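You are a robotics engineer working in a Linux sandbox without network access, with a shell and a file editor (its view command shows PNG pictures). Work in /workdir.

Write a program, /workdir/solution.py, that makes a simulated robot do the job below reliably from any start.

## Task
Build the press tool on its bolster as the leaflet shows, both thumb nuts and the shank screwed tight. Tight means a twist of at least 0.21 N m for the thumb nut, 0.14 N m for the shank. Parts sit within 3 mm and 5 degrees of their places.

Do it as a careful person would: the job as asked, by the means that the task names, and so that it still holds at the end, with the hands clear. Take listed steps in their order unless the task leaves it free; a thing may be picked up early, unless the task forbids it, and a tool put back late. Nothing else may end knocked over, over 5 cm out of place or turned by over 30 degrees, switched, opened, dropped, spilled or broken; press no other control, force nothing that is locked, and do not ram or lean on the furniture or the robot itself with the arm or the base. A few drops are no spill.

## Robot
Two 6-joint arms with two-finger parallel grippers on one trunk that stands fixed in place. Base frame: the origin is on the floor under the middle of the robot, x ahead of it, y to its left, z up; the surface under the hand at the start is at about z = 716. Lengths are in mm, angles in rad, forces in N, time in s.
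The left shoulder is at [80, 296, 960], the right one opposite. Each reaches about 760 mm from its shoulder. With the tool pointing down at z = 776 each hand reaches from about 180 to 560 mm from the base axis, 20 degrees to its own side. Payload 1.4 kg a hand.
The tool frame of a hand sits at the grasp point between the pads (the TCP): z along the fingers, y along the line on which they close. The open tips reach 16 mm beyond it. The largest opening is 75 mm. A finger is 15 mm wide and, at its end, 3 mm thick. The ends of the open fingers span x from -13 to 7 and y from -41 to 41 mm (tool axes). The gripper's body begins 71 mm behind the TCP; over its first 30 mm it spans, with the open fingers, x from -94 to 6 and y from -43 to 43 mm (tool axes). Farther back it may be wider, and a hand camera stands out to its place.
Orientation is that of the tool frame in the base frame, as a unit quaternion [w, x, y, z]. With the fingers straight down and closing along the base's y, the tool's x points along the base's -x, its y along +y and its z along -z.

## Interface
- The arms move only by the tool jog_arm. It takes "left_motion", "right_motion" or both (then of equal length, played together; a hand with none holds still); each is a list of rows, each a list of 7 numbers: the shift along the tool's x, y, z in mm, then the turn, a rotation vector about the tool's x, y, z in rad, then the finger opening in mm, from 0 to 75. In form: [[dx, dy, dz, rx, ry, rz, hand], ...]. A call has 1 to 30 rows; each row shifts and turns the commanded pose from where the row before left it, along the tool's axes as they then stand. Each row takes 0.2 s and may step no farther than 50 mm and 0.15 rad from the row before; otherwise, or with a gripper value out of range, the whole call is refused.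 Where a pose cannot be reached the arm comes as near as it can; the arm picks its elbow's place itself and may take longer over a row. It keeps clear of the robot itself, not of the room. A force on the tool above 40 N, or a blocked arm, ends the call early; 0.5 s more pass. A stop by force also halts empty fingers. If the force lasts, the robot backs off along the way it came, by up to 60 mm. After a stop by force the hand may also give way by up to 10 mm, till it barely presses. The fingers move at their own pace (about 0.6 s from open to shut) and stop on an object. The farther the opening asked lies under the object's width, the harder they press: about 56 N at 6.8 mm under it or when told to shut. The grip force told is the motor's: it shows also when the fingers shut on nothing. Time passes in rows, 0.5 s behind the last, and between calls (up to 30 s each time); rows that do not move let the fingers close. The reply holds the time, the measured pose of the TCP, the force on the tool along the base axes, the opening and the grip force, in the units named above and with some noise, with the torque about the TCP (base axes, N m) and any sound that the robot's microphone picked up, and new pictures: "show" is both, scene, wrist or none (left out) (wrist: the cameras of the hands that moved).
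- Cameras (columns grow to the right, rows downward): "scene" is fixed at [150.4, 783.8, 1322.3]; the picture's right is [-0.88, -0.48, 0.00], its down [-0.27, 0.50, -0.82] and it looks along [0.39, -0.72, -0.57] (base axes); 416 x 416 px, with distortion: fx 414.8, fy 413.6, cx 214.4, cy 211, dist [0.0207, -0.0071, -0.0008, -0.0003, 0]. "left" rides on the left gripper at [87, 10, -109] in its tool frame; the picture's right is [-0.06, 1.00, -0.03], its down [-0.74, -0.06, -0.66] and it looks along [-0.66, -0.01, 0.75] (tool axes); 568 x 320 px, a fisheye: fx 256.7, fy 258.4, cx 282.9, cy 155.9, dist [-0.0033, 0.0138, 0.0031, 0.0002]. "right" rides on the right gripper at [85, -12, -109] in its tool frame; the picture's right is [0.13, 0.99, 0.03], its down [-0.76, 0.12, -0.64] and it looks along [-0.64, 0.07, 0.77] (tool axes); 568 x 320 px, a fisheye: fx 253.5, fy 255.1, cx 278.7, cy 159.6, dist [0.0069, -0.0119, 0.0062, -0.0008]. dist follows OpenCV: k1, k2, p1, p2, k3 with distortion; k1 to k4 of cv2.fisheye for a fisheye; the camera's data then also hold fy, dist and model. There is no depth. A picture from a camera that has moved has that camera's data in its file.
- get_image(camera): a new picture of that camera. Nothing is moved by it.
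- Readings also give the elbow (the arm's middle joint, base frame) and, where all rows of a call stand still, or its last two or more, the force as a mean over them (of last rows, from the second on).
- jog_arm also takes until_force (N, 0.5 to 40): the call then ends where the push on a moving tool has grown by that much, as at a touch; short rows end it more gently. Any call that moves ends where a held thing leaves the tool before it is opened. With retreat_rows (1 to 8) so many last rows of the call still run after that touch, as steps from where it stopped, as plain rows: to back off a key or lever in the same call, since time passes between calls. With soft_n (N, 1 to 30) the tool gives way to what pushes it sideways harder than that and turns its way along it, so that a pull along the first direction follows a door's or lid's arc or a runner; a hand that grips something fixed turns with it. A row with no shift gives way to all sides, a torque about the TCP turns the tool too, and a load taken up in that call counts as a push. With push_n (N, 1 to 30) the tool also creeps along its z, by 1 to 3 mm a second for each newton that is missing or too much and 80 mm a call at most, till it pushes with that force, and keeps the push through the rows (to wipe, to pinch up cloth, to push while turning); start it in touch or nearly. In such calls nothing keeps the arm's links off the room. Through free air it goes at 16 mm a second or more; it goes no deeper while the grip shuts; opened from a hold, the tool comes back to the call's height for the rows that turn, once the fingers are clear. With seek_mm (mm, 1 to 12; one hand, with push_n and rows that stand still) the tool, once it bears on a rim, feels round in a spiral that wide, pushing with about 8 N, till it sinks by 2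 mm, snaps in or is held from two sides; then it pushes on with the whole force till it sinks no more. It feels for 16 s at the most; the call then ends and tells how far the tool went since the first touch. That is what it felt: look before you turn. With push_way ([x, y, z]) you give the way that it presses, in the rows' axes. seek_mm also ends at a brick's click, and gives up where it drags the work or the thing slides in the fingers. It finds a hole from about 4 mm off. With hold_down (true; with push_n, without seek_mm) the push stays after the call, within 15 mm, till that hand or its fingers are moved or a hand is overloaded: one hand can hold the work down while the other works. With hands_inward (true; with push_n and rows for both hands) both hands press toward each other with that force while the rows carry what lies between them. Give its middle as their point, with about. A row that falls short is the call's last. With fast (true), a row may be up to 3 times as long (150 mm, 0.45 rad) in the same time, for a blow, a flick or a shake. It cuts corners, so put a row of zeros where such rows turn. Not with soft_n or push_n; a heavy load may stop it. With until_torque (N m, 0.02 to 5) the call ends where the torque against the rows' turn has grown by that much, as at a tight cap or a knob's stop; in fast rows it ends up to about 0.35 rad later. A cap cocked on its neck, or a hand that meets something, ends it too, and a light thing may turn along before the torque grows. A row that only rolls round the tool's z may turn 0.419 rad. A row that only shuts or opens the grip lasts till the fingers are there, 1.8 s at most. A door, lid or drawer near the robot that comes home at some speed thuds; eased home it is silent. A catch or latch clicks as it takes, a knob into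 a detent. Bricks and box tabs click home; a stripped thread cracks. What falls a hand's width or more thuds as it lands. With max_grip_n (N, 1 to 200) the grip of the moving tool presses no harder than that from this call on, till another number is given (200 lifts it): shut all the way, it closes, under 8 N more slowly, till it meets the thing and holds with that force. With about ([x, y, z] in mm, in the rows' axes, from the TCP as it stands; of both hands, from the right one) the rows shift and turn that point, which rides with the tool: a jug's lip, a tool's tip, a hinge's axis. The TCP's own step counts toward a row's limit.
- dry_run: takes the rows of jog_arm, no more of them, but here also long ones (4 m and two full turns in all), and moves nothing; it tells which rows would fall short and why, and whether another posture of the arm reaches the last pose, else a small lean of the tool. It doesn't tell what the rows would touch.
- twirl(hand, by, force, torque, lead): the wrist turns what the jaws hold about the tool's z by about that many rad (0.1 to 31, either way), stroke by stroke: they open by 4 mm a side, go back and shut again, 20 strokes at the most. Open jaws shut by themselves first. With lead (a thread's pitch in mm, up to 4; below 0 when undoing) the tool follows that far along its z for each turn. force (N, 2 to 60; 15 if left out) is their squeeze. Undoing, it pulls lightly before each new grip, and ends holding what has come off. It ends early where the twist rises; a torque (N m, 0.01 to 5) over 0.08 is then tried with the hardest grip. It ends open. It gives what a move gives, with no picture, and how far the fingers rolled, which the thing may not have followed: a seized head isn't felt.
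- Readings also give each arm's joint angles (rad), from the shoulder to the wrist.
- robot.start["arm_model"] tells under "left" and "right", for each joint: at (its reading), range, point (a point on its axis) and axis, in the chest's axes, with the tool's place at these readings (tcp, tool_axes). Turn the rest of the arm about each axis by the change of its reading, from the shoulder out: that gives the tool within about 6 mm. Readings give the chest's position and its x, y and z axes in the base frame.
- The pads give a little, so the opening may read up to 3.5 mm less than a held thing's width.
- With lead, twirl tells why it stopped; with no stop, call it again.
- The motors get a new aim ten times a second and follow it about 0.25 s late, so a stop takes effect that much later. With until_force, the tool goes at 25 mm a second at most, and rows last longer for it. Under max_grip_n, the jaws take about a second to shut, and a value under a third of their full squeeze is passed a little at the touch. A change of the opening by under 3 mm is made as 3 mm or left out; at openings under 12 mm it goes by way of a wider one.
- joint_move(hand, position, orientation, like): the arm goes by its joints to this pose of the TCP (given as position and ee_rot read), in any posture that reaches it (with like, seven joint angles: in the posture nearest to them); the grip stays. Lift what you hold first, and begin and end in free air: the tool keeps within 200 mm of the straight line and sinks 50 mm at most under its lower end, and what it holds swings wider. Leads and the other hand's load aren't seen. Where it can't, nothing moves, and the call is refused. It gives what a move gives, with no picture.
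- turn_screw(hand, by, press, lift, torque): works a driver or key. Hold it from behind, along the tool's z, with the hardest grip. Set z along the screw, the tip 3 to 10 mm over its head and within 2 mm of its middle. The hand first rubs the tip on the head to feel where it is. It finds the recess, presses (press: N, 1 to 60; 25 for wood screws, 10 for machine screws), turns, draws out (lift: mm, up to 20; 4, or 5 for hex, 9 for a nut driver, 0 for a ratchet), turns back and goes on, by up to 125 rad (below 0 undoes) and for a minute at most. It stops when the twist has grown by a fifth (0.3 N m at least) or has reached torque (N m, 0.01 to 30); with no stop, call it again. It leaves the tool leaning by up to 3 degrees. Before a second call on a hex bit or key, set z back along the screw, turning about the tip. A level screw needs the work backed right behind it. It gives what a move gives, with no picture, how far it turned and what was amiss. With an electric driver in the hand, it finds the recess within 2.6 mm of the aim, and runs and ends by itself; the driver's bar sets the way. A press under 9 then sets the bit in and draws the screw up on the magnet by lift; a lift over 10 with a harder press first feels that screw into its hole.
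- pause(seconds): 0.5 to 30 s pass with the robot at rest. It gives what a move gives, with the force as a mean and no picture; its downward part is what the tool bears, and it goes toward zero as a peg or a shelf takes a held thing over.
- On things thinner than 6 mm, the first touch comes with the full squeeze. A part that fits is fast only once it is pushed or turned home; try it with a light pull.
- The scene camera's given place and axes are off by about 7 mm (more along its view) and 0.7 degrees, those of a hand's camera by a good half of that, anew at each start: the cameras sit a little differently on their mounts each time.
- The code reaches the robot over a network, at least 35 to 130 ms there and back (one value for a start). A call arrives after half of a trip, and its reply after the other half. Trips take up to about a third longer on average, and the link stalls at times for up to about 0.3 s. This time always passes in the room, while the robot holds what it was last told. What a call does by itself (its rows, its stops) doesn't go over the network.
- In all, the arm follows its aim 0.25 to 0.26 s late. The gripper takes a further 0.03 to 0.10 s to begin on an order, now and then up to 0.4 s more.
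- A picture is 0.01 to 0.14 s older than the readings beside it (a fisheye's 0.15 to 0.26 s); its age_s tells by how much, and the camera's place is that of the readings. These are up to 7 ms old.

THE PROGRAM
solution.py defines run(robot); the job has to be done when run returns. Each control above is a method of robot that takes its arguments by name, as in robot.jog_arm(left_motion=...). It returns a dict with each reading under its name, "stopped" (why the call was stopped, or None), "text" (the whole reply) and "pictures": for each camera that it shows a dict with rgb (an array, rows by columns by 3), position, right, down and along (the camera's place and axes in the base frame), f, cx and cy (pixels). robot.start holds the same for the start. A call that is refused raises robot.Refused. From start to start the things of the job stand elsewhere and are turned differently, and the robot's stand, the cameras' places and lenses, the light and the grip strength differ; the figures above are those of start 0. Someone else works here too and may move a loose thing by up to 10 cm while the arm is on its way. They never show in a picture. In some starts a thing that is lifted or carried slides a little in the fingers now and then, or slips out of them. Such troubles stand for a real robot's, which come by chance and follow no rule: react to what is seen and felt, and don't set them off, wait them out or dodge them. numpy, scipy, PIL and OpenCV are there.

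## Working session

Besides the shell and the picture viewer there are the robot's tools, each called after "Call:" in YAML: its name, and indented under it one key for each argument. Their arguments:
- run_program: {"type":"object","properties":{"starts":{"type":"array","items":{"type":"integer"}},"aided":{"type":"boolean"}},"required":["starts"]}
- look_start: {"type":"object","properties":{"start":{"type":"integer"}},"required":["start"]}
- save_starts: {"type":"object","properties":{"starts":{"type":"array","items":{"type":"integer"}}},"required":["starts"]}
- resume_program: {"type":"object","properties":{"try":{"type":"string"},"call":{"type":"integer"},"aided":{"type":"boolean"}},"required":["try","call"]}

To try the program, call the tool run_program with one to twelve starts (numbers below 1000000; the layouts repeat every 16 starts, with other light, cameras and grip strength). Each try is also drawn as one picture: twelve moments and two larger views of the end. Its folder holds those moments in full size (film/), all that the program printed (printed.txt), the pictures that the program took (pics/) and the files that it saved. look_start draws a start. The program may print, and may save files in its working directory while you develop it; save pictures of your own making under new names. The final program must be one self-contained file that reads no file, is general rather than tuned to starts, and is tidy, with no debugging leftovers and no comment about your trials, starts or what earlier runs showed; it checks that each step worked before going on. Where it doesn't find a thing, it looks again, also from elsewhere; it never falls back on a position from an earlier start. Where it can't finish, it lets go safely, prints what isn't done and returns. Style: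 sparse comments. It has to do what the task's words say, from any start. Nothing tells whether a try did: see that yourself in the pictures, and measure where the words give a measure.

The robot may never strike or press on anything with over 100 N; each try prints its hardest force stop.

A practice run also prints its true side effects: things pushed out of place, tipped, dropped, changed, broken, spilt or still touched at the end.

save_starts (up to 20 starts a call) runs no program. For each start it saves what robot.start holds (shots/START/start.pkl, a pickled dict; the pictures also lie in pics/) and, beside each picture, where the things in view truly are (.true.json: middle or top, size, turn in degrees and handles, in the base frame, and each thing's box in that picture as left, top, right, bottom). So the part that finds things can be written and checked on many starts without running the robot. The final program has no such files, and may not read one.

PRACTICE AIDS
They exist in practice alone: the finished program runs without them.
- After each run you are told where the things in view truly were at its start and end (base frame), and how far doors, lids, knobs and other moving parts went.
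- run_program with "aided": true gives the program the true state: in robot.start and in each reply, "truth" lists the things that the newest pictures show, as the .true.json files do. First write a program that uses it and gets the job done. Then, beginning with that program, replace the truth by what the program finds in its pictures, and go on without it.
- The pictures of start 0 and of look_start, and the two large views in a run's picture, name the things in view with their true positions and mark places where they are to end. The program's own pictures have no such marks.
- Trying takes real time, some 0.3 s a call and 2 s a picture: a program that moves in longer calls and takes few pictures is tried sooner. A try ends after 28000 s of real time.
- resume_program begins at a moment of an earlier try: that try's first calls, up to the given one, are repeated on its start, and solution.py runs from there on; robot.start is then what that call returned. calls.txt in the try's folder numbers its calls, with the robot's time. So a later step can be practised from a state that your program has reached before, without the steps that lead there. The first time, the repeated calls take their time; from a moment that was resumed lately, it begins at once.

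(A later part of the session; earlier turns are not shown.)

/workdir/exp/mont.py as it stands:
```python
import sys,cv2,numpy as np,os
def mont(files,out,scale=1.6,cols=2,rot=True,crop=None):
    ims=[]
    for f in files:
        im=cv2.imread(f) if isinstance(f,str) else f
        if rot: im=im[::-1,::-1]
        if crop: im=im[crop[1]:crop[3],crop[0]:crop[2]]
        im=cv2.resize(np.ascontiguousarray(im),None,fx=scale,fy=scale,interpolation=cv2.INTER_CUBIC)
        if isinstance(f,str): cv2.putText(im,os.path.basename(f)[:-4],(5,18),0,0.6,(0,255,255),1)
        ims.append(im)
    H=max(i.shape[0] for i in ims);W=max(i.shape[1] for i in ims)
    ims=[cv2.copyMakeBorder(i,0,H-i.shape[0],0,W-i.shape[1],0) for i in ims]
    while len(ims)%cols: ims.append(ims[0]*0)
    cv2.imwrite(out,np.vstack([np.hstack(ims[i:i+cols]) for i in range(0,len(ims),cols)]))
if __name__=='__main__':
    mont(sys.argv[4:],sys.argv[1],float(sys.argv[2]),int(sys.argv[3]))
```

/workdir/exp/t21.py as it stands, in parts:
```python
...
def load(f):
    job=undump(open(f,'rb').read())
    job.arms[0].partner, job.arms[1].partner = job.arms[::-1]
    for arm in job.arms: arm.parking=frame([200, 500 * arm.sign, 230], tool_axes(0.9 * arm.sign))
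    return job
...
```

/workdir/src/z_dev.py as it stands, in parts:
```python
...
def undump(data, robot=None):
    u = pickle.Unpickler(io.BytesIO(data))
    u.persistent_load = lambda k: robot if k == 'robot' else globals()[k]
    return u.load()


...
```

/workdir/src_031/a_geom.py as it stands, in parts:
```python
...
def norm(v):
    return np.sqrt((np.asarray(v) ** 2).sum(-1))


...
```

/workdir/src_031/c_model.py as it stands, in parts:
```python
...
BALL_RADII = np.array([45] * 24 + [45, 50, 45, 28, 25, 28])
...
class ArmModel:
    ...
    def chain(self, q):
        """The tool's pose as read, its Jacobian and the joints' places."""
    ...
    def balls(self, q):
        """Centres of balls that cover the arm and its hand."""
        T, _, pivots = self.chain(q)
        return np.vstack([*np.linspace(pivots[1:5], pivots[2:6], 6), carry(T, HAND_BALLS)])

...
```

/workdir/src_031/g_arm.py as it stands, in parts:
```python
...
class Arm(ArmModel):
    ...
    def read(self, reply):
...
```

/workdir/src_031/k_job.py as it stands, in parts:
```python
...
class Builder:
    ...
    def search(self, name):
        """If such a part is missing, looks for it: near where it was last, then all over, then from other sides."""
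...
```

```bash
cd /workdir; tail -qn1 runs/032_*/log.txt | tr '\n' ' '; echo; for s in 192 198 202 207 206 196; do echo == $s; grep -n '!! jog' runs/032_start$s/log.txt | head -3 | cut -c1-330; done
```

```text
[541 820] END wall 1128.82 [1487 2238] END wall 4041.19 [1447 2109] END wall 3960.65 [1720 2513] END wall 4813.46 [1441 2065] END wall 4037.96 [743 1099] END wall 1554.23 [1441 2179] END wall 4085.24 [1796 2764] END wall 4260.09 [1442 2172] END wall 3583.00 [1564 2263] END wall 3982.50 [1266 1908] END wall 3378.31 [802 1164] END wall 1429.09 
== 192
200:[142 228] !! jog_arm None ['right hand out of reach, approached as far as the arm can: row 17 (row 17: the arm would meet the other arm; short by 19.0 mm and 0.017 rad)']
209:[151 243] !! jog_arm None ['right hand out of reach, approached as far as the arm can: row 17 (row 17: the arm would meet the other arm; short by 18.0 mm and 0.017 rad)']
637:[360 525] !! jog_arm None ['right hand out of reach, approached as far as the arm can: row 17 (row 17: the arm would meet the other arm; short by 23.0 mm and 0.035 rad)']
== 198
1289:[694 1029] !! jog_arm None ["left hand out of reach, approached as far as the arm can: row 22 (row 22: the arm would meet the robot's body; short by 7.0 mm and 0.0 rad)"]
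1294:[697 1033] !! jog_arm None ["left hand out of reach, approached as far as the arm can: row 3 (row 3: the arm would meet the robot's body; short by 6.0 mm and 0.0 rad)"]
1306:[706 1042] !! jog_arm None ["left hand out of reach, approached as far as the arm can: row 2 (row 2: the arm would meet the robot's body; short by 4.0 mm and 0.0 rad)"]
== 202
2379:[1393 2113] !! jog_arm None ["right hand out of reach, approached as far as the arm can: row 14 (row 14: the arm would meet the robot's body; short by 17.0 mm and 0.0 rad)"]
2384:[1396 2117] !! jog_arm None ["right hand out of reach, approached as far as the arm can: row 3 (row 3: the arm would meet the robot's body; short by 26.0 mm and 0.017 rad)"]
2389:[1399 2121] !! jog_arm None ["right hand out of reach, approached as far as the arm can: row 3 (row 3: the arm would meet the robot's body; short by 23.0 mm and 0.0 rad)"]
== 207
86:[93 156] !! jog_arm None ['right hand out of reach, approached as far as the arm can: row 2 (row 2: the arm would meet the other arm; short by 10.0 mm and 0.0 rad)']
89:[96 159] !! jog_arm None ['right hand out of reach, approached as far as the arm can: row 1 (row 1: the arm would meet the other arm; short by 7.0 mm and 0.035 rad)']
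92:[99 161] !! jog_arm None ['right hand out of reach, approached as far as the arm can: row 1 (row 1: the arm would meet the other arm; short by 3.0 mm and 0.017 rad)']
== 206
362:[215 331] !! jog_arm None ["left hand out of reach, approached as far as the arm can: row 1 (row 1: the arm would meet the robot's body; short by 6.0 mm and 0.035 rad)"]
371:[221 338] !! jog_arm None ["left hand out of reach, approached as far as the arm can: row 1 (row 1: the arm would meet the robot's body; short by 11.0 mm and 0.017 rad)"]
== 196
1261:[659 917] !! jog_arm stopped in row 5 (left hand): the held thing left the tool; the commanded pose is now the measured one ['stopped in row 5 (left hand): the held thing left the tool; the commanded pose is now the measured one']
2231:[1208 1762] !! jog_arm None ["left hand out of reach, approached as far as the arm can: row 18 (row 18: the arm would meet the robot's body; short by 19.0 mm and 0.0 rad)"]
2402:[1331 1971] !! jog_arm stopped in row 10 (right hand): the held thing left the tool; the commanded pose is now the measured one ['stopped in row 10 (right hand): the held thing left the tool; the commanded pose is now the measured one']
```

```bash
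cd /workdir && cat src/h_plan.py
```

```text
# ---------------------------------------------------------------- planning

PAD = np.array([-1.5, 0, TIP - 7])
TIPS = np.array(FINGER[0][:4])
TRUNK = Solid(corners((-200, 125), (-380, 380), (-100, 400)))
PITCHES = np.radians(np.arange(-174, 181, 6))
GRASP_AXES = np.array([[tool_axes(turn, pitch) for turn in np.arange(24) * np.pi / 12] for pitch in PITCHES])
FLIP = rot(np.pi * Y)


def clearance(bench, arm, T, gap, part=None, pose=None):
    """How far the hand at T stays from the parts, the leaflet and the trunk.

    The fingers may go down to the bench and onto the given part, which is taken to be at pose.
    """
    near = [p.skin for p in bench.parts if p is not part and norm(p.centre - T[:3, 3]) < 330]
    points = carry(inv(T), np.vstack(near + [-1e3 * Z]))
    own = points[:0] if part is None else carry(inv(T) @ pose, part.shape.skin)
    room = np.inf
    for k, solid in enumerate(arm.hand(gap) + arm.camera):
        spare = 0 if k in (0, 3) else 3
        close = points if k in (0, 1, 3, 4) else np.vstack([points, own])
        close = close[norm(close - solid.centre) < solid.radius + 30]
        outer = carry(T, solid.points)
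        room = min(room, solid.distance(close).min(initial=30) - spare, outer[:, 2].min() - spare if spare else 30,
                   bench.leaflet.distance(outer).min() - 3, TRUNK.distance(outer).min())
    return room


def apart(arm, q, other_q):
    """How far the two arms are from each other at these joint angles."""
    return (norm(arm.balls(q)[:, None] - arm.partner.balls(other_q)) - BALL_RADII - BALL_RADII[:, None]).min()


def raised(arm, q, height):
    """Joint angles with the tool lifted to a height, and drawn in if it has to be."""
    T = arm.true_pose(q)
    inward = unit((arm.base - T[:3, 3]) * [1, 1, 0])
    for back in range(0, 150, 5):
        up = q + arm.postures(nudged(T, max(0, height - T[2, 3]) * Z + back * inward)) - arm.postures(T)
        if up[2] > min(q[2], 0.6) - 0.01:
            break
    return up.clip(arm.limits[0] + 0.04, arm.limits[1] - 0.04)


def route(bench, arm, goal):
    """The lowest free way to the goal's joint angles: up, across and down."""
    levels = arm.pose[2, 3], arm.true_pose(goal)[2, 3]
    best = -np.inf, None
    for level in max(levels) + np.array([0, 20, 40, 60, 85, 110, 150, 190]):
        ends, room = (raised(arm, arm.q, level), raised(arm, goal, level)), np.inf
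        for q in np.linspace(*ends, int(abs((ends[1] - ends[0]) * [30, 20, 20, 12, 12, 8]).max()) + 2):
            T = arm.true_pose(q)
            room = min(room, carry(T, TIP * Z)[2], apart(arm, q, arm.partner.q) - 22,
                       clearance(bench, arm, T, max(arm.gap, arm.opening), arm.held, T @ arm.grasp))
            if arm.held:
                held = arm.held.at(T @ arm.grasp)
                room = min(room, held.skin[:, 2].min(), bench.leaflet.distance(held.skin).min(),
                           *(held.gap_to(p) for p in bench.parts if p is not arm.held))
            if room < best[0]:
                break
        else:
            best = room, level
        if room > 16:
            break
    note("  route", best[1] - max(levels), best[0])
    if best[0] < 3:
        raise Trouble("there is no free way")
    up, down = ([raised(arm, q, z) for z in np.linspace(low, best[1], int((best[1] - low) / 25 + 1.9))]
                for q, low in zip((arm.q, goal), levels))
    return up[1:] + up[1:][-1:] + down[1:][-1:] + down[::-1]


def lookout(bench, arm, part, work):
    """A tool pose from which an arm sees, from the side, the part that the other holds; work lists that one's postures."""
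    worker, hand, foot = arm.partner, arm.partner.pose, part.T[:3, 3]
    solids = [s.at(hand) for s in worker.hand(worker.gap) + worker.camera]
    solids += [s for p in bench.parts if p is not part and norm(p.centre - foot) < 300 for s in p.solids]
    marks = np.vstack([part.skin[part.shape.skin[:, 2] < 15] - down * Z for down in (0, 12)])
    costs, poses = [], []
    for turn, slope in itertools.product(np.linspace(-1.2, 1.2, 17), (0.35, 0.5, 0.7)):
        bearing = heading(foot - arm.base) + turn
        way = rot(bearing * Z) @ rot(slope * Y) @ X
        hidden = np.any([solid.hides(foot - 220 * way, marks) for solid in solids], 0).mean()
        for distance, aside, tilt in itertools.product((175, 200, 230, 270, 330), (-0.7, -0.5, 0.5, 0.7), (0.8, 1.05)):
            R = tool_axes(bearing + aside, tilt - slope)
            poses.append(frame(foot - distance * way - R @ arm.mount[:3, 3], R))
            costs.append(distance / 100 + 4 * hidden - 2.5 * min(abs(way @ hand[:3, 1]), 0.75) + abs(aside) + 0.3 * abs(turn))
    postures = arm.postures(np.array(poses))
    for berth, k in itertools.product((worker.berth, worker.berth - 15), np.argsort(costs)):
        if (arm.leeway(postures[k]) > 0.12 and min(apart(arm, postures[k], q) for q in work) > berth
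                and poses[k][2, 3] > 45 and clearance(bench, arm, poses[k], 0) > 20
                and min(apart(arm, q, worker.q) for q in np.linspace(arm.q, postures[k], 8)) > 30):
            note("  lookout", berth, costs[k], min(costs), poses[k][:3, 3], (poses[k] @ arm.mount)[:3, 3] - foot)
            return poses[k]


class Seat:
    """A pose for a part, on the bench or on a body of other parts.

    mouths are the heights above it at which the part has to find an opening;
    from the height slack it slides home by itself; force is the most that it is pushed with;
    stir tells that it has to shove loose plates into line on its way.
    """

    def __init__(self, pose, body=(), mouths=(), slack=0.0, force=4.0, stir=False, cost=0.0):
        self.pose, self.body, self.mouths, self.slack = pose, body, mouths, slack
        self.force, self.stir, self.cost = force, stir, cost

    @property
    def T(self):
        return self.body[0].T @ self.pose if self.body else self.pose

    def holds(self, part):
        miss = inv(self.T) @ part.T
        return norm(miss[:2, 3]) < 3 and -12 < miss[2, 3] < 2.6 and miss[2, 2] > 0.99


def pinches(axes, spots):
    """Tool poses with these axes that have the pads at the spots, or as low as the bench allows."""
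    poses = np.tile(np.eye(4), (*axes.shape[:2], 1, 1))
    poses[..., :3, :3], poses[..., :3, 3] = axes, spots - axes @ PAD
    poses[..., 2, 3] = np.maximum(poses[..., 2, 3], 1.3 - (axes[..., 2, :] @ TIPS.T).min(-1))
    return poses


def square_grasps(shape, T):
    """Tool poses for a part at T, by the hand's pitch against the part and its turn about the part's axis."""
    bottom, top = shape.rounds[0, 3:] if shape.round else shape.blocks[0, 2:]
    axes = GRASP_AXES if shape.round and abs(T[2, 2]) > 0.8 else GRASP_AXES[:, ::12]
    end = np.where(np.cos(PITCHES) > -0.01, 1, -1)[:, None]
    overhang = (end[..., None] * axes[..., 2, :] @ (PAD - TIPS).T).max(-1)
    depth = np.minimum(min(0.42 * (top - bottom), 30), top - bottom - 1.5 - overhang)
    return pinches(T[:3, :3] @ axes, carry(T, (np.where(end > 0, top, bottom) - end * depth)[..., None] * Z))


def rough_grasps(shape, T):
    """Tool poses that take a plate or a lying part aslant or by its ends: only good for moving it on the bench."""
    yaws = heading(T[:3, 2 * shape.round]) + np.array((-0.55, -0.3, 0.3, 0.55) + (1.2, 1.57, 1.94) * shape.round)
    axes = np.array([[tool_axes(yaw + turn, tilt) for turn in (0, np.pi)] for yaw in yaws for tilt in np.linspace(-0.9, 0.9, 13)])
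    middle = carry(T, (shape.height if shape.round else shape.blocks[0, 3]) / 2 * Z)
    return pinches(axes.reshape(-1, 2 - shape.round, 3, 3), middle)


def span(shape, tool):
    """How wide a part is between the fingers of a tool that has this pose against it."""
    points = carry(inv(tool), shape.skin)
    between = FINGERS[1][0].distance(points * [1, 0, 1]) < 1
    return 2 * abs(points[between, 1]).max(initial=shape.width / 2)


Stop = namedtuple("Stop", "arm part seat square tool opening lift")


class Station:
    """What it costs each arm to hold a part at a seat, for each of the square or the rough grasps."""

    def __init__(self, bench, arms, part, seat, square=True):
        self.bench, self.arms, self.part, self.seat, self.square = bench, arms, part, seat, square
        self.poses = (square_grasps if square else rough_grasps)(part.shape, seat.T)
        tilt = np.arccos(-self.poses[..., 2, 2].clip(-1, 1))
        costs = []
        for arm in arms:
            q = arm.postures(self.poses)
            lifted = arm.postures(frame(max(28, 14 + max(seat.mouths, default=0)) * Z) @ self.poses)
            leeway = np.minimum(arm.leeway(q), arm.leeway(lifted))
            eyes = (self.poses @ arm.mount)[..., :3, 3]
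            mouth = carry(seat.T, (max(seat.mouths, default=0) + 2) * Z)
            blind = np.any([solid.hides(mouth, eyes) for p in seat.body for solid in p.solids], 0)
            cost = (0.5 * tilt + (1 + 2 * bool(seat.mouths)) * tilt ** 2 + 1.5 * blind
                    + 3 * (0.3 - leeway).clip(0) + 1.5 * (1.25 - q[..., 2]).clip(0)
                    + 0.05 * abs(q[..., 5]) + 0.5 * (-self.poses[..., 2, 0]).clip(None, 0) ** 2)
            low = (self.poses[..., 2, :3] @ np.vstack([s.points for s in arm.housing + arm.camera]).T).min(-1)
            costs.append(np.where((leeway > 0.06) & (low + self.poses[..., 2, 3] > 4), cost + seat.cost, np.inf))
        self.by_turn = np.array(costs)
        self.costs = self.by_turn.min(-1)
        self.checked = {}

    def check(self, k, grasp):
        """Settles the cost for one arm and grasp, with the room that the hand has."""
        arm, part, best, choice = self.arms[k], self.part, np.inf, None
        for turn in np.argsort(self.by_turn[k, grasp]):
            tool = inv(self.seat.T) @ self.poses[grasp, turn]
            width = span(part.shape, tool)
            for opening, lift in itertools.product(np.minimum([width + 16, width + 9], 75), {0, self.seat.slack}):
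                cost = self.by_turn[k, grasp, turn] + 0.043 * (width + 16 - opening) + 0.6 * (lift > 0)
                if cost < best and opening > width + 6:
                    T = nudged(self.seat.T, lift * Z)
                    room = min(clearance(self.bench, arm, T @ tool, gap, part, T) for gap in (opening, width))
                    cost += 0.12 * max(0, 8 - room) + 0.6 * max(0, 3 - room) if room > 1 else np.inf
                    if cost < best:
                        best, choice = cost, Stop(arm, part, self.seat, self.square, tool, opening, lift)
        self.costs[k, grasp], self.checked[k, grasp] = best, choice

    def as_held(self):
        """If a hand has the part already, leaves only the grasp that it has."""
        for k, arm in enumerate(self.arms):
            if arm.held is self.part:
                use = k, abs(wrap(PITCHES - np.arctan2(-arm.grasp[0, 2], -arm.grasp[2, 2]))).argmin()
                self.costs[:] = np.inf
                self.costs[use], self.checked[use] = 0.0, None
        return self


def cheapest_way(stations, sources, limit=40.0):
    """The first two stops on the best way from one of the first stations to the last, if there is one."""
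    while True:
        costs = np.array([station.costs.ravel() for station in stations])
        legs = costs[:, None] + costs + 2.0
        total, before, _ = dijkstra(legs.min(-1), indices=range(sources), min_only=True, return_predecessors=True)
        if total[-1] > limit:
            return []
        way, grasps = [len(stations) - 1], stations[0].costs.shape[1]
        while way[0] >= sources:
            way.insert(0, before[way[0]])
        uses = [(stations[n], divmod(legs[a, b].argmin(), grasps)) for a, b in zip(way, way[1:]) for n in (a, b)]
        if all(use in station.checked for station, use in uses):
            note("  way", total[-1], [(s.seat.T[:3, 3].round(), u[0], round(np.degrees(PITCHES[u[1]])) if s.square else "r%d" % u[1], round(s.costs[u], 2)) for s, u in uses])
            return [station.checked[use] for station, use in uses[:2]]
        for station, use in uses:
            if use not in station.checked:
                station.check(*use)


def relays(bench, part):
    """Seats where a part can wait for another grip: free patches of bench, and its hole in the rack."""
    taken = (bench.margin < 45) | (bench.leaflet.distance(CELLS) < 40) | (CELLS[..., 0] < 190)
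    for solid in (solid for other in bench.parts if other is not part for solid in other.solids):
        hull = cv2.convexHull(((solid.points - CELLS[0, 0]) / CELL)[:, [1, 0]].round().astype(np.int32))
        taken = cv2.fillConvexPoly(taken.astype(np.uint8), hull, 1) > 0
    free = (ndimage.distance_transform_edt(~taken) * CELL).clip(0, 45)
    shape, seats = part.shape, []
    for rest in shape.rests[:1 + (shape.round and part.T[2, 2] < 0.8)]:
        on_end = shape.round and rest[2, 2] > 0.8
        wobbly = on_end and shape.height > 3 * shape.rounds[:, 2].min()
        for yaw in np.arange(0, 0.1 if on_end else np.pi * (1 + shape.round), np.pi / 6):
            T = frame(R=rot(yaw * Z)) @ rest
            footprint = np.zeros((71, 71), np.uint8)
            footprint[tuple((carry(T, shape.skin)[:, :2] / CELL + 35).round().astype(int).T)] = 1
            room = cv2.erode(free.astype(np.float32), footprint)
            for y in (-260, -110, 0, 110, 260):
                cell = np.unravel_index(np.argmax(room - 0.15 * norm(CELLS - [330, y, 0]) - 99 * (room < 14)), room.shape)
                if room[cell] >= 14:
                    seats.append(Seat(frame(CELLS[cell]) @ T, cost=0.5 * wobbly + 0.01 * (45 - room[cell])))
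    for rack in bench.named("rack") * shape.round:
        for x, y, diameter, floor, top in rack.shape.bores:
            *_, width, _, length = shape.rounds[-1]
            depth = min(length, top - floor)
            seat = Seat(frame([x, y, top - depth]), [rack], [depth])
            if 1 < diameter - width < 3 and all(norm((p.centre - seat.T[:3, 3])[:2]) > 15 for p in bench.parts):
                seats.append(seat)
    return seats


def plan(bench, arms, part, goal):
    """Where to take a part, and where to put it next, on its way to the goal."""
    station = partial(Station, bench, arms, part)
    sources, last = [station(Seat(part.T)).as_held()], station(goal)
    if len(part.solids) == 1 and part.T[2, 2] < 0.8 and not any(arm.held for arm in arms):
        sources.append(station(Seat(part.T @ frame(part.shape.height * Z, FLIP))))
    return (cheapest_way(sources + [last], len(sources), 6.0)
            or cheapest_way(sources + [station(seat) for seat in relays(bench, part)] + [last], len(sources)))


def plan_aside(bench, arms, part, square=True):
    """Where to take a part, and where to leave it handy."""
    seats = [seat for seat in relays(bench, part) if square or abs(seat.T[2, 2] - part.T[2, 2]) < 0.5]
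    stations = [Station(bench, arms, part, seat, square) for seat in seats + [Seat(part.T)]]
    stations[-1].as_held()
    return seats and cheapest_way(stations, len(seats))[::-1]


def next_moves(bench, arms, part, goal):
    """Moves that get a part nearer to its goal, the best first; a neighbour may have to make way."""
    neighbours = sorted((p for p in bench.parts if p is not part and bench.loose(p)), key=part.gap_to)
    for other in neighbours:
        if other.lying and part.gap_to(other) < 1.5:
            yield plan_aside(bench, arms, other) or plan_aside(bench, arms, other, square=False)
    yield plan(bench, arms, part, goal)
    for other in [part] + [p for p in neighbours if part.gap_to(p) < 60]:
        yield plan_aside(bench, arms, other)
        if other.lying or not other.shape.round:
            yield plan_aside(bench, arms, other, square=False)
```

```bash
cd /workdir/exp && export OMP_NUM_THREADS=1 && sed -n 60,200p off.py | grep -n "def " ; cat > t47.py <<'E'
from off import *
import re
np.set_printoptions(precision=2)
for run in sys.argv[1:]:
    d=f'../runs/{run}';B,_=undump(open(glob.glob(d+'/*_survey.pkl')[0],'rb').read());arms=B.arms
    R=pickle.load(open(d+'/replies.pkl','rb'));last=-99;n=0;print(run)
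    for c,name,k,o in R:
        if 'out of reach' in o['text']:
            for a in arms:a.read(o)
            a=arms['right_motion' in k];m=re.search(r'\(row (\d+): (.*?); short by ([\d.]+)',o['text'])
            n=n+1 if c-last<12 else 0;last=c
            if n<2:
                T=a.chain(a.q)[0];P=a.partner
                D=norm(a.balls(a.q)[:,None]-P.balls(P.q))-BALL_RADII-BALL_RADII[:,None]
                print(' ',c,a.side[0],m[1]+'/'+str(len(k[a.side+'_motion'])),m[2][-9:],m[3],T[:3,3].round(),a.q,'cam',(T@a.mount)[:3,3].round(),*(['other',P.chain(P.q)[0][:3,3].round(),round(D.min()),divmod(int(D.argmin()),30)] if 'other' in m[2] else []))
E
python t47.py 032_start{192,196,198,200,202,206,207}
```

```text
13:    def mk(d):
47:def survey_of(s):
032_start192
  142 r 17/24 other arm 19.0 [294.  31. 243.] [0.97 0.39 1.41 1.16 1.85 1.27] cam [181.  44. 319.] other [468.  92.  70.] 67 (3, 5)
  151 r 17/23 other arm 18.0 [293.  31. 235.] [0.97 0.4  1.43 1.13 1.85 1.27] cam [180.  44. 311.] other [468.  92.  69.] 65 (3, 5)
  360 r 17/22 other arm 23.0 [338.   1. 232.] [1.   0.43 1.45 1.16 2.25 1.51] cam [215.  52. 264.] other [467.  94.  83.] 56 (3, 5)
  369 r 17/22 other arm 23.0 [341.   1. 234.] [0.99 0.44 1.43 1.16 2.24 1.49] cam [218.  51. 266.] other [468.  93.  83.] 56 (3, 5)
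  399 r 17/22 other arm 22.0 [340.   1. 233.] [0.99 0.44 1.43 1.17 2.25 1.5 ] cam [217.  52. 265.] other [470.  94.  83.] 54 (3, 5)
  408 r 17/22 other arm 22.0 [339.  -1. 234.] [0.99 0.43 1.44 1.16 2.25 1.49] cam [216.  49. 266.] other [468.  92.  83.] 56 (3, 5)
  437 r 17/22 other arm 22.0 [335.   1. 232.] [1.   0.43 1.45 1.16 2.25 1.5 ] cam [212.  50. 263.] other [466.  97.  81.] 56 (3, 5)
  446 r 17/22 other arm 19.0 [335.   1. 233.] [1.   0.43 1.45 1.16 2.25 1.5 ] cam [212.  51. 265.] other [467.  94.  82.] 56 (3, 5)
  478 r 17/22 other arm 21.0 [337.   2. 233.] [1.   0.44 1.44 1.17 2.24 1.5 ] cam [214.  52. 265.] other [468.  97.  83.] 55 (3, 5)
  487 r 17/22 other arm 23.0 [339.   1. 233.] [0.99 0.44 1.44 1.17 2.25 1.5 ] cam [216.  51. 265.] other [467.  95.  81.] 56 (3, 5)
  515 r 17/22 other arm 21.0 [340.   4. 233.] [0.99 0.44 1.43 1.16 2.25 1.5 ] cam [217.  54. 265.] other [469.  94.  85.] 53 (3, 5)
  525 r 17/22 other arm 23.0 [340.  -3. 236.] [0.99 0.43 1.44 1.17 2.25 1.5 ] cam [218.  48. 268.] other [468.  93.  83.] 57 (3, 5)
032_start196
  1208 l 18/18 ot's body 19.0 [298. 215.  65.] [0.35 0.12 2.58 0.08 1.6  0.11] cam [196. 241. 132.]
032_start198
  694 l 22/23 ot's body 7.0 [300. 349.  69.] [-0.2   0.06  2.64  0.06  1.58  0.03] cam [188. 336. 131.]
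  697 l 3/3 ot's body 6.0 [306. 351.  50.] [-0.21  0.16  2.65 -0.07  1.57  0.02] cam [192. 340. 111.]
032_start200
  1004 l 7/8 other arm 9.0 [528. 137.  86.] [0.26 1.05 0.93 1.17 1.6  1.58] cam [501.  60. 193.] other [387.  25. 199.] 54 (9, 3)
  1754 r 18/20 other arm 6.0 [351.  37. 242.] [1.01 0.43 1.44 0.92 2.2  1.01] cam [230.  50. 271.] other [532. 137. 145.] 72 (3, 5)
032_start202
  1393 r 14/17 ot's body 17.0 [286. -46. 141.] [1.1  0.13 2.32 0.25 2.3  0.94] cam [159. -54. 150.]
  1396 r 3/6 ot's body 26.0 [291. -37. 141.] [1.09 0.15 2.31 0.21 2.3  0.93] cam [164. -45. 148.]
032_start206
  215 l 1/1 ot's body 6.0 [222. 252.  35.] [0.38 0.14 2.75 0.31 1.92 1.68] cam [184. 134. 107.]
  221 l 1/2 ot's body 11.0 [219. 253.  35.] [0.38 0.14 2.75 0.32 1.92 1.68] cam [183. 135. 107.]
032_start207
  93 r 2/13 other arm 10.0 [257.  40. 363.] [ 0.95  0.09  1.42  1.01  1.23 -0.45] cam [ 261. -102.  393.] other [438.  76.  69.] 36 (27, 9)
  96 r 1/1 other arm 7.0 [259.  43. 365.] [ 0.95  0.09  1.42  0.99  1.23 -0.45] cam [263. -99. 393.] other [438.  76.  69.] 33 (27, 9)
  145 r 2/13 other arm 16.0 [258.  41. 363.] [ 0.95  0.09  1.42  1.    1.23 -0.45] cam [ 262. -101.  392.] other [440.  75.  66.] 35 (27, 9)
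  148 r 1/1 other arm 6.0 [259.  43. 365.] [ 0.95  0.09  1.42  0.98  1.23 -0.45] cam [263. -99. 393.] other [440.  75.  66.] 33 (27, 9)
  199 r 28/30 other arm 11.0 [271.  41. 419.] [ 0.93  0.22  1.03  1.25  1.24 -0.44] cam [ 269. -101.  448.] other [440.  78.  66.] 48 (27, 5)
  209 r 28/30 other arm 4.0 [264.  43. 417.] [ 0.94  0.2   1.07  1.24  1.23 -0.44] cam [ 266. -100.  445.] other [439.  80.  67.] 48 (27, 5)
  264 r 28/30 other arm 8.0 [262.  42. 417.] [ 0.94  0.18  1.08  1.23  1.24 -0.43] cam [ 263. -101.  445.] other [438.  77.  71.] 47 (27, 5)
  428 r 6/30 other arm 22.0 [232.  68. 273.] [ 1.11  0.03  1.88  0.51  1.5  -0.09] cam [197. -71. 299.] other [434. 111.  64.] 31 (25, 5)
  575 r 2/12 other arm 14.0 [276.  91. 384.] [ 1.04  0.29  1.11  1.05  1.47 -0.13] cam [238. -46. 414.] other [433. 115.  90.] 33 (27, 13)
  705 l 4/5 ot's body 6.0 [253. 388.  45.] [-0.43  0.27  2.5   0.28  1.59  0.11] cam [174. 346. 142.]
  712 l 4/5 ot's body 6.0 [257. 390.  46.] [-0.43  0.27  2.5   0.28  1.59  0.11] cam [176. 347. 142.]
```

```bash
cd /workdir && ./sm 032 200 | cut -c1-420 | head -24
```

```text
== 200
93 dowel g-1.2 L4:11.9 P(0.1 -0.1 -5.8) L6:9.7 L6:9.5 L6:6.8 L6:5.6 L12:0.5 L12:0.3 S0.3(-0.1 -0.4 0.6) m9/0 e0.37
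150 dowel g-1.2 P(-0.4 0 -3.1) L6:8.1 L6:6.2 L6:5.3 L6:4.8 L12:-0.9 S0.0(-0.1 -0.6 0.3) m8/0 e0.36
197 die g-0.1 206 !! again -3.4 -4.6 -6 -2.2 0.3 2.2 P(-0.7 0.1 -9.8) L6:0.1 S0.1(-0.4 0 0) m200/57 e0.62 232 TROUBLE the spacer is not where it was 
261 spacer g-1.5 P(-0.8 -0.1 -3.2) S0.0(-0.2 0 0) m29/13 e0.39
292 spacer g-1.5 P(-1.1 -0.4 -7.9) S0.0(-0.5 0.1 -0.8) m32/19 e0.45
328 stripper g-0.6 P(-0.5 0.5 -7.1) S0.0(-0.7 -0.7 -0.2) m261/133 e0.69
372 pillar g-0.8 P(0 0.3 -7.4) L6:0.2 S0.2(-0.3 0 0.4) m16/3 e0.51
408 pillar g-0.8 P(8.6 13.2 8.6) P(6.7 13.2 9.1) P(1 13.1 8.2) P(11.8 10.7 14.1) P(10.9 12.3 13.6) P(12.9 12.6 12.4) P(15.1 13.1 10.3) P(12 11.7 10.3) P(11.1 10.8 10.3) P(-26.7 0.5 -14.7) L6:-6.2 S0.0(0 0.1 0) m-1/-3 e0.00
595 spring g-0.9 613 !! again -6 -0.8 -5.1 -4.3 5.3 2.2 615 !! again -5.1 0.5 -5 -2.3 5 0.7 620 !! again -5 0.5 -5.1 -2.3 5 0.9 622 !! again -5.1 -0.4 -3.5 -2.7 4.3 2.2 P(-0.6 0.3 -4.7) L6:33 629 !! again -5.2 0.5 -5.2 -2 5.2 0.8 631 !! again -5.1 0 -4.4 -2.3 5.1 1.3 L6:32.4 636 !! again -5.2 0.5 -5 -2.1 5 0.9 638 !! again -5.4 0.4 -5 -2.1 4.9 0.8 L6:32.6 643 !! again -4.9 0.3 -4.9 -2 5.2 1.4 645 !! again -5 0.3 -4.9
682 spring g-0.9 P(-2.4 1.4 -7.9) L6:1.4 705 TROUBLE the bolster is not where it was  P(-2.3 1.1 -4.9) L6:0.1 755 TROUBLE the bolster is not where it was 
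795 bush g-0.7 P(-1.3 1.2 -7.1) S0.0(0.1 0.2 -0.7) m92/47 e0.40
839 bush g-1.2 P(-3.9 0.9 -10.9) S0.0(1.4 -0.3 0.2) m73/42 e0.36
883 punch g-0.4 888 !! coarse 0.44 0 0 0 L4:0.4 907 !! coarse 0.50 0 0 0
916 punch g-0.1 917 !! coarse 0.41 2 0 0 917 !! again -4.8 1.8 1.1 3.8 -4 4.1 919 !! coarse 0.41 2 0 0 919 !! again -4.8 1.9 1.3 4.2 -4.2 4.1 P(-1.6 0.7 -5.0) L4:14.8 P(-0.4 -1 -1.0) P(2.1 0 3.1) L4:14.2 P(-0.7 -0.3 -1.2) P(-1.5 0.4 -6.1) 1004 !! jog_arm None 'left hand out of reach, approached as far as the arm can: row 7 (row 7: the arm would meet the other arm; short by 9.0 mm and 0.035 rad)' 1004 TROUBLE the left
1033 thin g-1.3 P(0 0.4 -8.3) L6:10.5 L6:9.6 1058 !! coarse 0.12 0 0 0 L6:8.8 L12:6.7 L12:2.1 L12:1.6 1069 !! coarse 0.13 0 2 0 1070 TROUBLE the bolster is not where it was  1095 TROUBLE the bolster is not where it was  1115 !! coarse 0.32 0 0 0 L4:-1.3 1126 !! coarse 0.35 0 0 0
1131 thin g-1.3 1132 !! coarse 0.30 0 0 0 P(-1.2 1.1 -6.3) L6:-2 1156 !! coarse 0.15 0 0 0 1157 TROUBLE the bolster is not where it was  1179 TROUBLE the thin is not where it was  1210 !! coarse 0.29 0 0 0
1218 thin g-1.3 1219 !! coarse 0.36 -4 -2 0 1226 !! coarse 0.19 0 0 0 1228 !! coarse 0.19 0 0 0 1228 TROUBLE the bolster is not where it was  1252 !! coarse 0.32 0 0 0 1254 !! coarse 0.31 0 0 0 1254 TROUBLE the bolster is not where it was  1274 !! coarse 0.23 -2 0 0 1274 !! again 3.2 5.3 3.5 3.3 2.9 -3.6 1276 !! coarse 0.26 0 0 0
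1298 thin g-1.6 1308 TROUBLE the bolster is not where it was  1333 TROUBLE the bolster is not where it was  P(-1 -0.5 -5.8) L4:0.9
1381 thin g-1.3 P(-1.6 1.5 -6.7) S0.0(0.1 -0.1 -0.5) m3/-2 e0.14
1425 thick g-1.5 P(-3.1 2 -9.6) L6:-12.3 S0.0(0 -0.2 -0.1) m7/3 e-0.05
1477 shank g-1.0 1494 !! coarse 0.32 0 -4 0
1507 head g-0.4 1508 !! coarse 0.37 0 0 0 1512 !! coarse 0.02 -6 0 0 1516 !! coarse 0.05 4 -6 0 1517 TROUBLE the bolster is not where it was  1537 !! coarse 0.04 -6 0 0 1541 !! coarse 0.03 -6 0 0 1542 TROUBLE the bolster is not where it was 
1580 head g-0.1 1585 !! coarse 0.38 0 0 0
```

View /workdir/runs/032_start200/film.png

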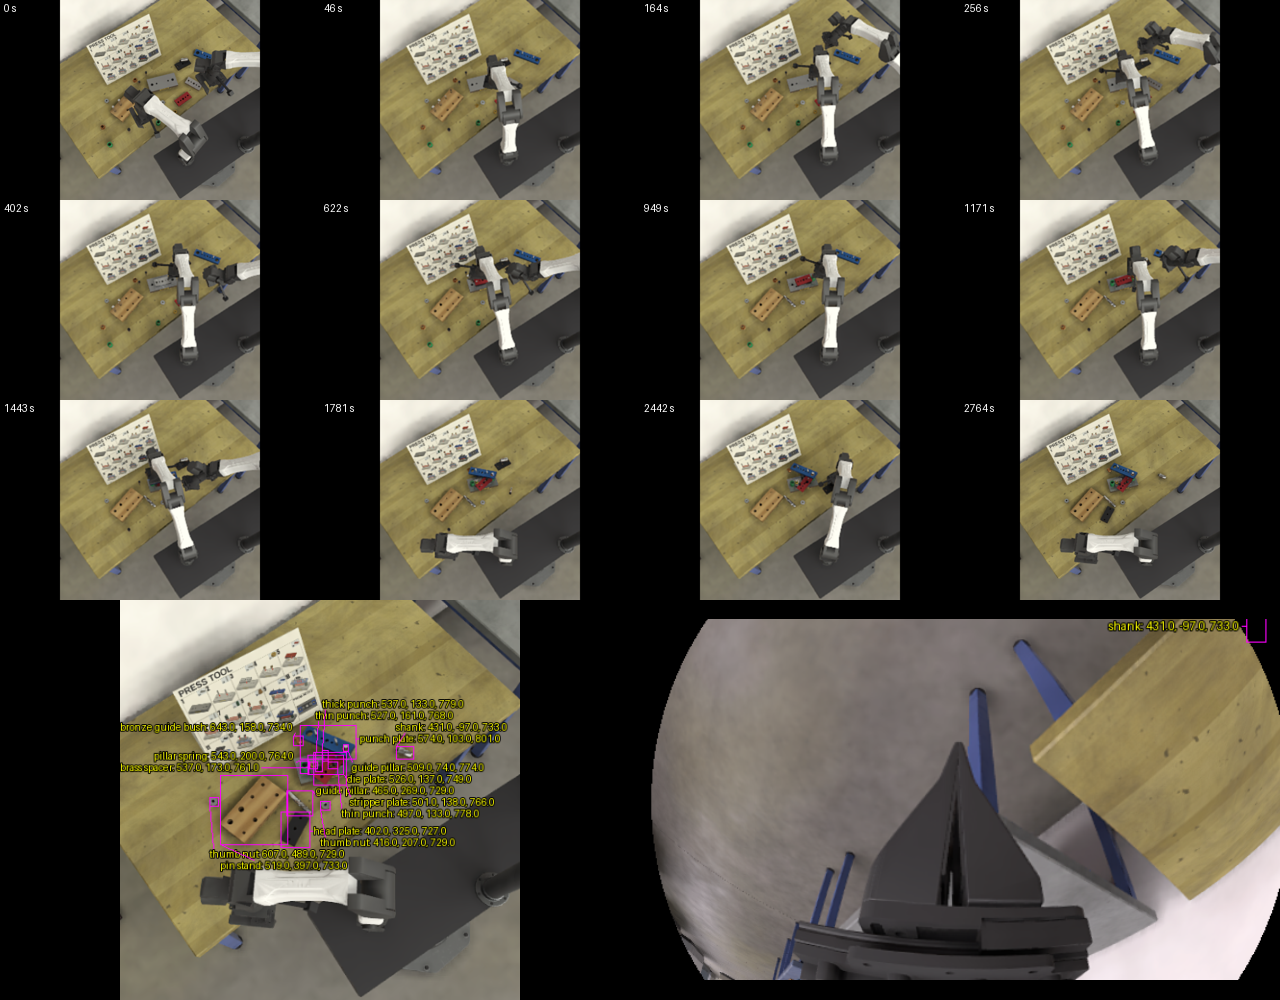

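```bash
cd /workdir && ./lg 032_start200 | awk '{n=substr($1,2)+0} n>=398 && n<=452' | cut -c1-170; ls runs/032_start200 | grep -E '^04[0-6]' | tr '\n' ' '
```

```text
[398 580] route 20.00 27.00
[401 584] look 12 [-0.4 0.2 0 0.1 1.5 -0.3]
[401 584] align 1 [-0.3 -0.3 -0.4 0.7 0.3 0.1] 0.91
[401 584] confirm [0 0 -0.4] 0.86 0.18
[401 584] reach 0 [2.1 -8 0.9] [0.3 -0.5 -0.6] 3.41
[402 587] trim [18 0 0 0 4 8] left [-3 1 -1 1 -2 -1]
[402 587] reach 1 [-0.6 1.1 0.3] [0 -0.6 -0.2] 0.79
[403 589] reach 0 [-0.2 0.3 -6.5] [0 -0.1 0.2] 6.49
[404 591] trim [0 14 0 -11 0 8] left [-3 2 1 3 -2 2]
[404 591] reach 1 [-1.7 0 -0.4] [0 0.1 0.1] 1.31
[405 593] trim [0 0 0 6 0 5] left [-2 2 -1 -6 0 -2]
[405 593] reach 2 [1.6 1.4 -0.6] [0.2 -0.5 -0.2] 1.74
[406 595] trim [-4 0 0 -8 -5 -6] left [5 0 0 -6 1 2]
[406 595] reach 3 [2.2 -2.4 -0.1] [0.5 -0.4 -0.2] 2.43
[407 596] trim [6 0 0 -5 0 0] left [2 1 -3 8 0 0]
[407 596] reach 4 [-0.8 -1.2 0.2] [0.4 0.2 -0.1] 1.12
[408 598] GRIP pillar -0.81 [0.5 1.1 -0.4]
[409 598] look 7 [0.1 0.2 0.1 0.4 -0.1 -0.2]
[409 598] align 1 [-0.4 -0.3 -0.1 -0.2 0.3 0.3] 0.84
[409 598] track [0 0] 0 [0 -0.1 0 0.9 0 0] 0.55
[409 598] way 2.32 [(array([521., 477., 4]), np.int64(0), -6, np.float64(0.0)), (array([542., 199., 4]), np.int64(0), -6, np.float64(0.32))]
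[410 600] route 40.00 16.74
[413 604] look 24 [0.2 0.1 0.1 0.7 -0.7 0.3]
[413 604] align 5 [-0.1 -0.1 -0.1 0.2 0.2 0.3] 0.92
[413 604] lookout 55 4.41 0.69 [414.1 23.2 136.2] [-247.9 -186.2 113.2]
[413 604] route 0.00 23.04
[416 611] look 12 [-0.3 -0.3 -0.2 -0.3 0.6 -0.8]
[416 611] align 5 [-0.5 0.5 0.3 -1.1 -0.3 -0.9] 0.93
[417 611] look 24 [0.4 0.1 0.4 2.3 -1.6 -0.4]
[417 611] align 5 [-0.1 -0.1 0 -0.1 0.2 0] 0.94
[418 611] look 11 [-0.3 -0.3 -0.2 -0.5 0.7 -1]
[418 611] align 5 [-0.4 0.5 0.3 -1.1 -0.4 -1] 0.94
[418 611] align 8 [-0.1 0 0 -0.1 0.8 -1.5] 0.93
[418 611] align 8 [0.1 0.1 -0.1 0.1 -0.5 -1.1] 0.86
[418 611] align 1 [0 0 0 0.2 -0.1 0.1] 0.94
[418 611] align 1 [0.1 -0.1 -0.1 0 -0.2 0.5] 0.90
[418 611] track [0 1] -15 [-0.3 0.3 0.1 -2.9 -9.4 0] 0.73
[418 611] SIGHT [-0.6 -10.1 49.1] [-7.6 -2.4 -18.3]
[418 611] reach 0 [12.3 5.9 -25.5] [0.2 -0.5 1.2] 14.51
[419 613] trim [-17 0 104 -118 5 0] left [-5 30 16 -17 -44 -1]
[419 613] reach 1 [0.8 -9.6 -23.2] [-1.9 2.8 0.3] 13.01
[420 615] trim [-6 41 0 -8 -50 0] left [5 41 1 -6 -28 -1]
[420 615] reach 2 [-0.3 -10.8 -22] [-0.6 2.6 -0.6] 12.57
[421 617] trim [9 43 0 -5 -26 0] left [7 33 7 -3 -45 1]
[421 617] reach 3 [-3.7 -14.6 -20.7] [-1.8 3 -0.6] 13.26
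[422 619] trim [7 35 0 4 -48 0] left [4 32 4 1 -56 1]
[422 619] reach 4 [-4.1 -14.9 -20.7] [-2.3 3 -0.3] 13.48
[423 619] look 23 [0.2 0.1 -0.4 -0.4 -0.4 1.7]
[423 619] align 5 [0 -0.1 0.1 0.8 -0.2 0.5] 0.92
[424 619] look 11 [-0.4 -0.5 -0.2 -0.3 0.6 -0.5]
[424 619] align 5 [-0.5 0.3 0.3 -0.8 0 -0.8] 0.93
[424 619] align 8 [0 -0.1 0.1 0.6 1 -1.5] 0.89
[424 619] align 8 [0 0.1 -0.1 -0.2 0 -1.6] 0.86
[424 619] align 1 [-0.1 0 0 0.1 -0.1 -0.2] 0.99
[424 619] align 1 [0.1 -0.1 -0.2 -0.1 -0.2 0.5] 0.91
[424 619] track [0 -3] 0 [0.1 0.1 0.1 0.1 -1.1 0] 0.30
[424 619] SIGHT [13.3 11.1 46.1] [33.4 -61.9 7.6]
[424 619] reach 0 [-2.6 -14.7 -23] [-2.1 2.8 -0.3] 30.75
[425 622] trim [0 38 0 0 -64 0] left [0 35 4 -2 -65 -4]
[425 622] reach 1 [-2.8 -14.8 -22.9] [-2.1 2.8 -0.4] 30.94
[426 624] trim [0 37 0 0 -65 0] left [1 33 7 -4 -65 0]
[426 624] reach 2 [-3.3 -15.2 -22.6] [-2.2 2.7 -0.4] 31.87
[427 626] trim [0 36 0 0 -67 12] left [6 -2 0 9 -52 -1]
[427 626] reach 3 [-5.1 -14.5 -2.3] [-1.9 0.9 -1] 30.75
[428 628] trim [15 0 0 10 -35 -10] left [13 1 0 10 -38 1]
[428 628] reach 4 [-5.4 -14.1 -2.6] [-2 0.9 -0.6] 30.24
[430 630] look 23 [-0.1 0.2 -0.6 -0.5 1.5 -0.4]
[430 630] align 5 [0 -0.1 0.1 0.8 0 0.5] 0.90
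[431 630] look 10 [-0.3 -0.4 -0.2 -0.4 0.6 -1]
[431 630] align 5 [-0.2 0.3 0.1 -1.2 -0.8 -1.2] 0.95
[431 630] align 8 [-0.1 -0.1 0 0.7 1.3 -1.3] 0.90
[431 630] align 8 [0.2 0.1 -0.1 0.3 -0.6 -1.4] 0.88
[431 630] align 1 [-0.1 0 0 0 -0.1 -0.2] 0.96
[431 630] align 1 [0.1 0 -0.1 -0.2 -0.2 0.5] 0.92
[431 630] track [0 0] 0 [-0.2 0 -0.1 0.1 1.1 0] 0.27
[431 630] SIGHT [8.6 13.2 26.2] [39.7 -28.6 17.2]
[431 630] PECK pillar 0 [0 0] [9.3 13.2 8.7] [8.6 13.2] 8.63
[431 630] reach 0 [-5 -14.4 -2.6] [-2.4 0.9 -1.1] 8.23
[432 632] trim [12 0 0 8 -42 -3] left [12 2 5 4 -39 -1]
[432 632] reach 1 [-4.9 -13.9 -2.4] [-2.2 0.7 -1.1] 7.88
[433 634] trim [13 0 0 7 -37 0] left [13 0 1 6 -35 0]
[433 634] reach 2 [-4.8 -13.6 -2.2] [-2.1 0.7 -1.1] 7.69
[434 636] trim [13 0 0 7 -35 0] left [12 0 0 7 -37 1]
[434 636] reach 3 [-4.9 -13.7 -2.3] [-2.2 0.7 -1] 7.79
[435 638] trim [12 0 0 7 -37 0] left [11 0 -1 7 -40 -1]
[435 638] reach 4 [-4.7 -13.8 -2.4] [-2.4 0.7 -1] 7.86
[436 638] look 24 [0.3 0.4 -0.2 -0.1 0.3 -0.6]
[436 638] align 5 [0 0 0.1 0.6 0 0.7] 0.91
[437 638] look 12 [-0.4 -0.4 -0.3 -0.4 0.9 -0.7]
[437 638] align 5 [-0.4 0.3 0.2 -1.1 -0.7 -0.9] 0.95
[437 638] align 8 [-0.1 -0.1 0 0.9 1.4 -1.6] 0.88
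[437 638] align 8 [0.1 0.2 -0.1 0.7 -0.2 -0.9] 0.87
[437 638] align 1 [-0.1 0 -0.1 0 -0.1 -0.2] 0.96
[437 638] align 1 [0.1 0 -0.1 -0.2 0 0.5] 0.92
[437 638] track [0 0] 0 [0 -0.1 -0.1 0.3 0.3 0] 0.27
[437 638] SIGHT [8.6 12.8 26.4] [39.3 -26.7 15]
[437 638] reach 0 [-4.9 -14.1 -3.4] [-2.4 0.9 -0.5] 29.89
[439 641] trim [0 -4 0 9 -64 -11] left [1 -4 3 1 -62 -2]
[439 641] reach 1 [-3.4 -14.4 -3.2] [-2.5 0.4 -0.2] 29.70
[440 643] trim [11 0 0 0 -42 24] left [12 1 1 0 -38 1]
[440 643] reach 2 [-3 -14.3 -3.7] [-2.1 0.6 -1] 29.34
[441 645] trim [12 0 0 0 -37 7] left [11 0 0 -1 -40 -2]
[441 645] reach 3 [-2.5 -14.6 -4] [-2.3 0.7 -1.3] 29.75
[442 647] trim [10 0 0 0 -41 -8] left [12 0 0 0 -38 0]
[442 647] reach 4 [-2.6 -14.4 -3.7] [-2.1 0.5 -1] 29.35
[444 649] look 23 [0 0.3 -0.6 0.1 -0.1 0.3]
[444 649] align 5 [-0.1 -0.1 0.1 0.8 -0.2 0.2] 0.96
[445 649] look 11 [-0.3 -0.4 -0.3 -0.4 0.6 -0.6]
[445 649] align 5 [-0.2 0.3 0 -1.2 -0.9 -0.6] 0.94
[445 649] align 8 [0 -0.1 0.1 0.4 0.2 -1] 0.98
[445 649] align 8 [0.2 0.2 -0.1 0.9 -0.3 -0.1] 0.85
[445 649] align 1 [0 0 0 -0.1 0 -0.2] 0.98
[445 649] align 1 [0.1 0 -0.1 0 -0.2 0.2] 0.91
[445 649] track [0 0] 0 [0 0 -0.1 -0.3 0.5 0] 0.19
[445 649] SIGHT [6.7 13.2 26.6] [48.7 -19.7 26.8]
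[445 649] PECK pillar 1 [0 0] [6.7 13.4 9.5] [6.7 13.2] 9.07
[445 649] reach 0 [-2.9 -14.5 -3.1] [-2.9 0.4 -1.8] 8.31
[446 652] trim [8 0 0 0 -47 -15] left [11 3 1 1 -44 1]
[446 652] reach 1 [-3.9 -14.5 -2.4] [-2.7 0.3 -0.9] 8.14
[448 654] trim [8 -3 0 3 -48 -3] left [5 -10 15 -24 -50 -1]
[448 654] reach 2 [0.9 -15.2 -2.6] [-3.3 -0.8 -0.7] 8.43
[450 657] trim [5 -25 42 -47 -50 -4] left [6 -13 16 -17 -49 -2]
[450 657] reach 3 [-1.6 -14.6 -1.9] [-2.9 0 -0.7] 7.98
[452 660] trim [7 -4 0 -4 -48 0] left [8 3 -11 -5 -41 -1]
[452 660] reach 4 [1.5 -14.2 -2.1] [-2.5 -0.4 -0.8] 7.71
0401_confirm.pkl 0409_grip.pkl 0418_sight.pkl 0424_sight.pkl 0431_sight.pkl 0437_sight.pkl 0445_sight.pkl 0454_sight.pkl 0464_sight.pkl 
```

```bash
cd /workdir && export OMP_NUM_THREADS=1; cat exp/v1.py; UP=30 W=0 python exp/v1.py 70 400 runs/032_start200/04{18,24,31,54}_sight.pkl; cp pics/v1.png pics/v2.png; UP=30 W=1 python exp/v1.py 70 400 runs/032_start200/04{18,24,31,54}_sight.pkl; python -c "
import cv2,numpy as np
cv2.imwrite('pics/v1.png',np.vstack([cv2.imread('pics/v2.png'),cv2.imread('pics/v1.png')]))"
```

```text
# usage: v1.py mm size files... : raw + overlay of sight/grip/seen dumps (all shots)
exec(open('/workdir/exp/off.py').read())
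mm,size=int(sys.argv[1]),int(sys.argv[2]);ims=[]
for f in sys.argv[3:]:
    d=undump(open(f,'rb').read());shots,parts,part=d[:3]
    body=list(d[3].body) if len(d)>3 else []
    ps=[part]+[p for p in body if p is not part]
    for shot in (shots if isinstance(shots,list) else [shots])[int(os.environ.get('W',0)):]:
        c=part.T[:3,3]+float(os.environ.get('UP',5))*Z;r=mm*256/norm(shot.eye-c)
        for q in ([],ps):
            ims.append(cv2.resize(overlay(shot,q,size/2/r,c,r,cols=[(0,255,255)]+[(255,0,255)]*30),(size,size))[::-1,::-1])
cv2.imwrite('/workdir/pics/v1.png',np.vstack([np.hstack(ims[0::2]),np.hstack(ims[1::2])]) if len(ims)>2 else np.hstack(ims))Traceback (most recent call last):
  File "<string>", line 3, in <module>
    cv2.imwrite('pics/v1.png',np.vstack([cv2.imread('pics/v2.png'),cv2.imread('pics/v1.png')]))
                              ~~~~~~~~~^^^^^^^^^^^^^^^^^^^^^^^^^^^^^^^^^^^^^^^^^^^^^^^^^^^^^^^
    return _nx.concatenate(arrs, 0, dtype=dtype, casting=casting)
           ~~~~~~~~~~~~~~~^^^^^^^^^^^^^^^^^^^^^^^^^^^^^^^^^^^^^^^
ValueError: all the input array dimensions except for the concatenation axis must match exactly, but along dimension 1, the array at index 0 has size 3200 and the array at index 1 has size 1600
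```

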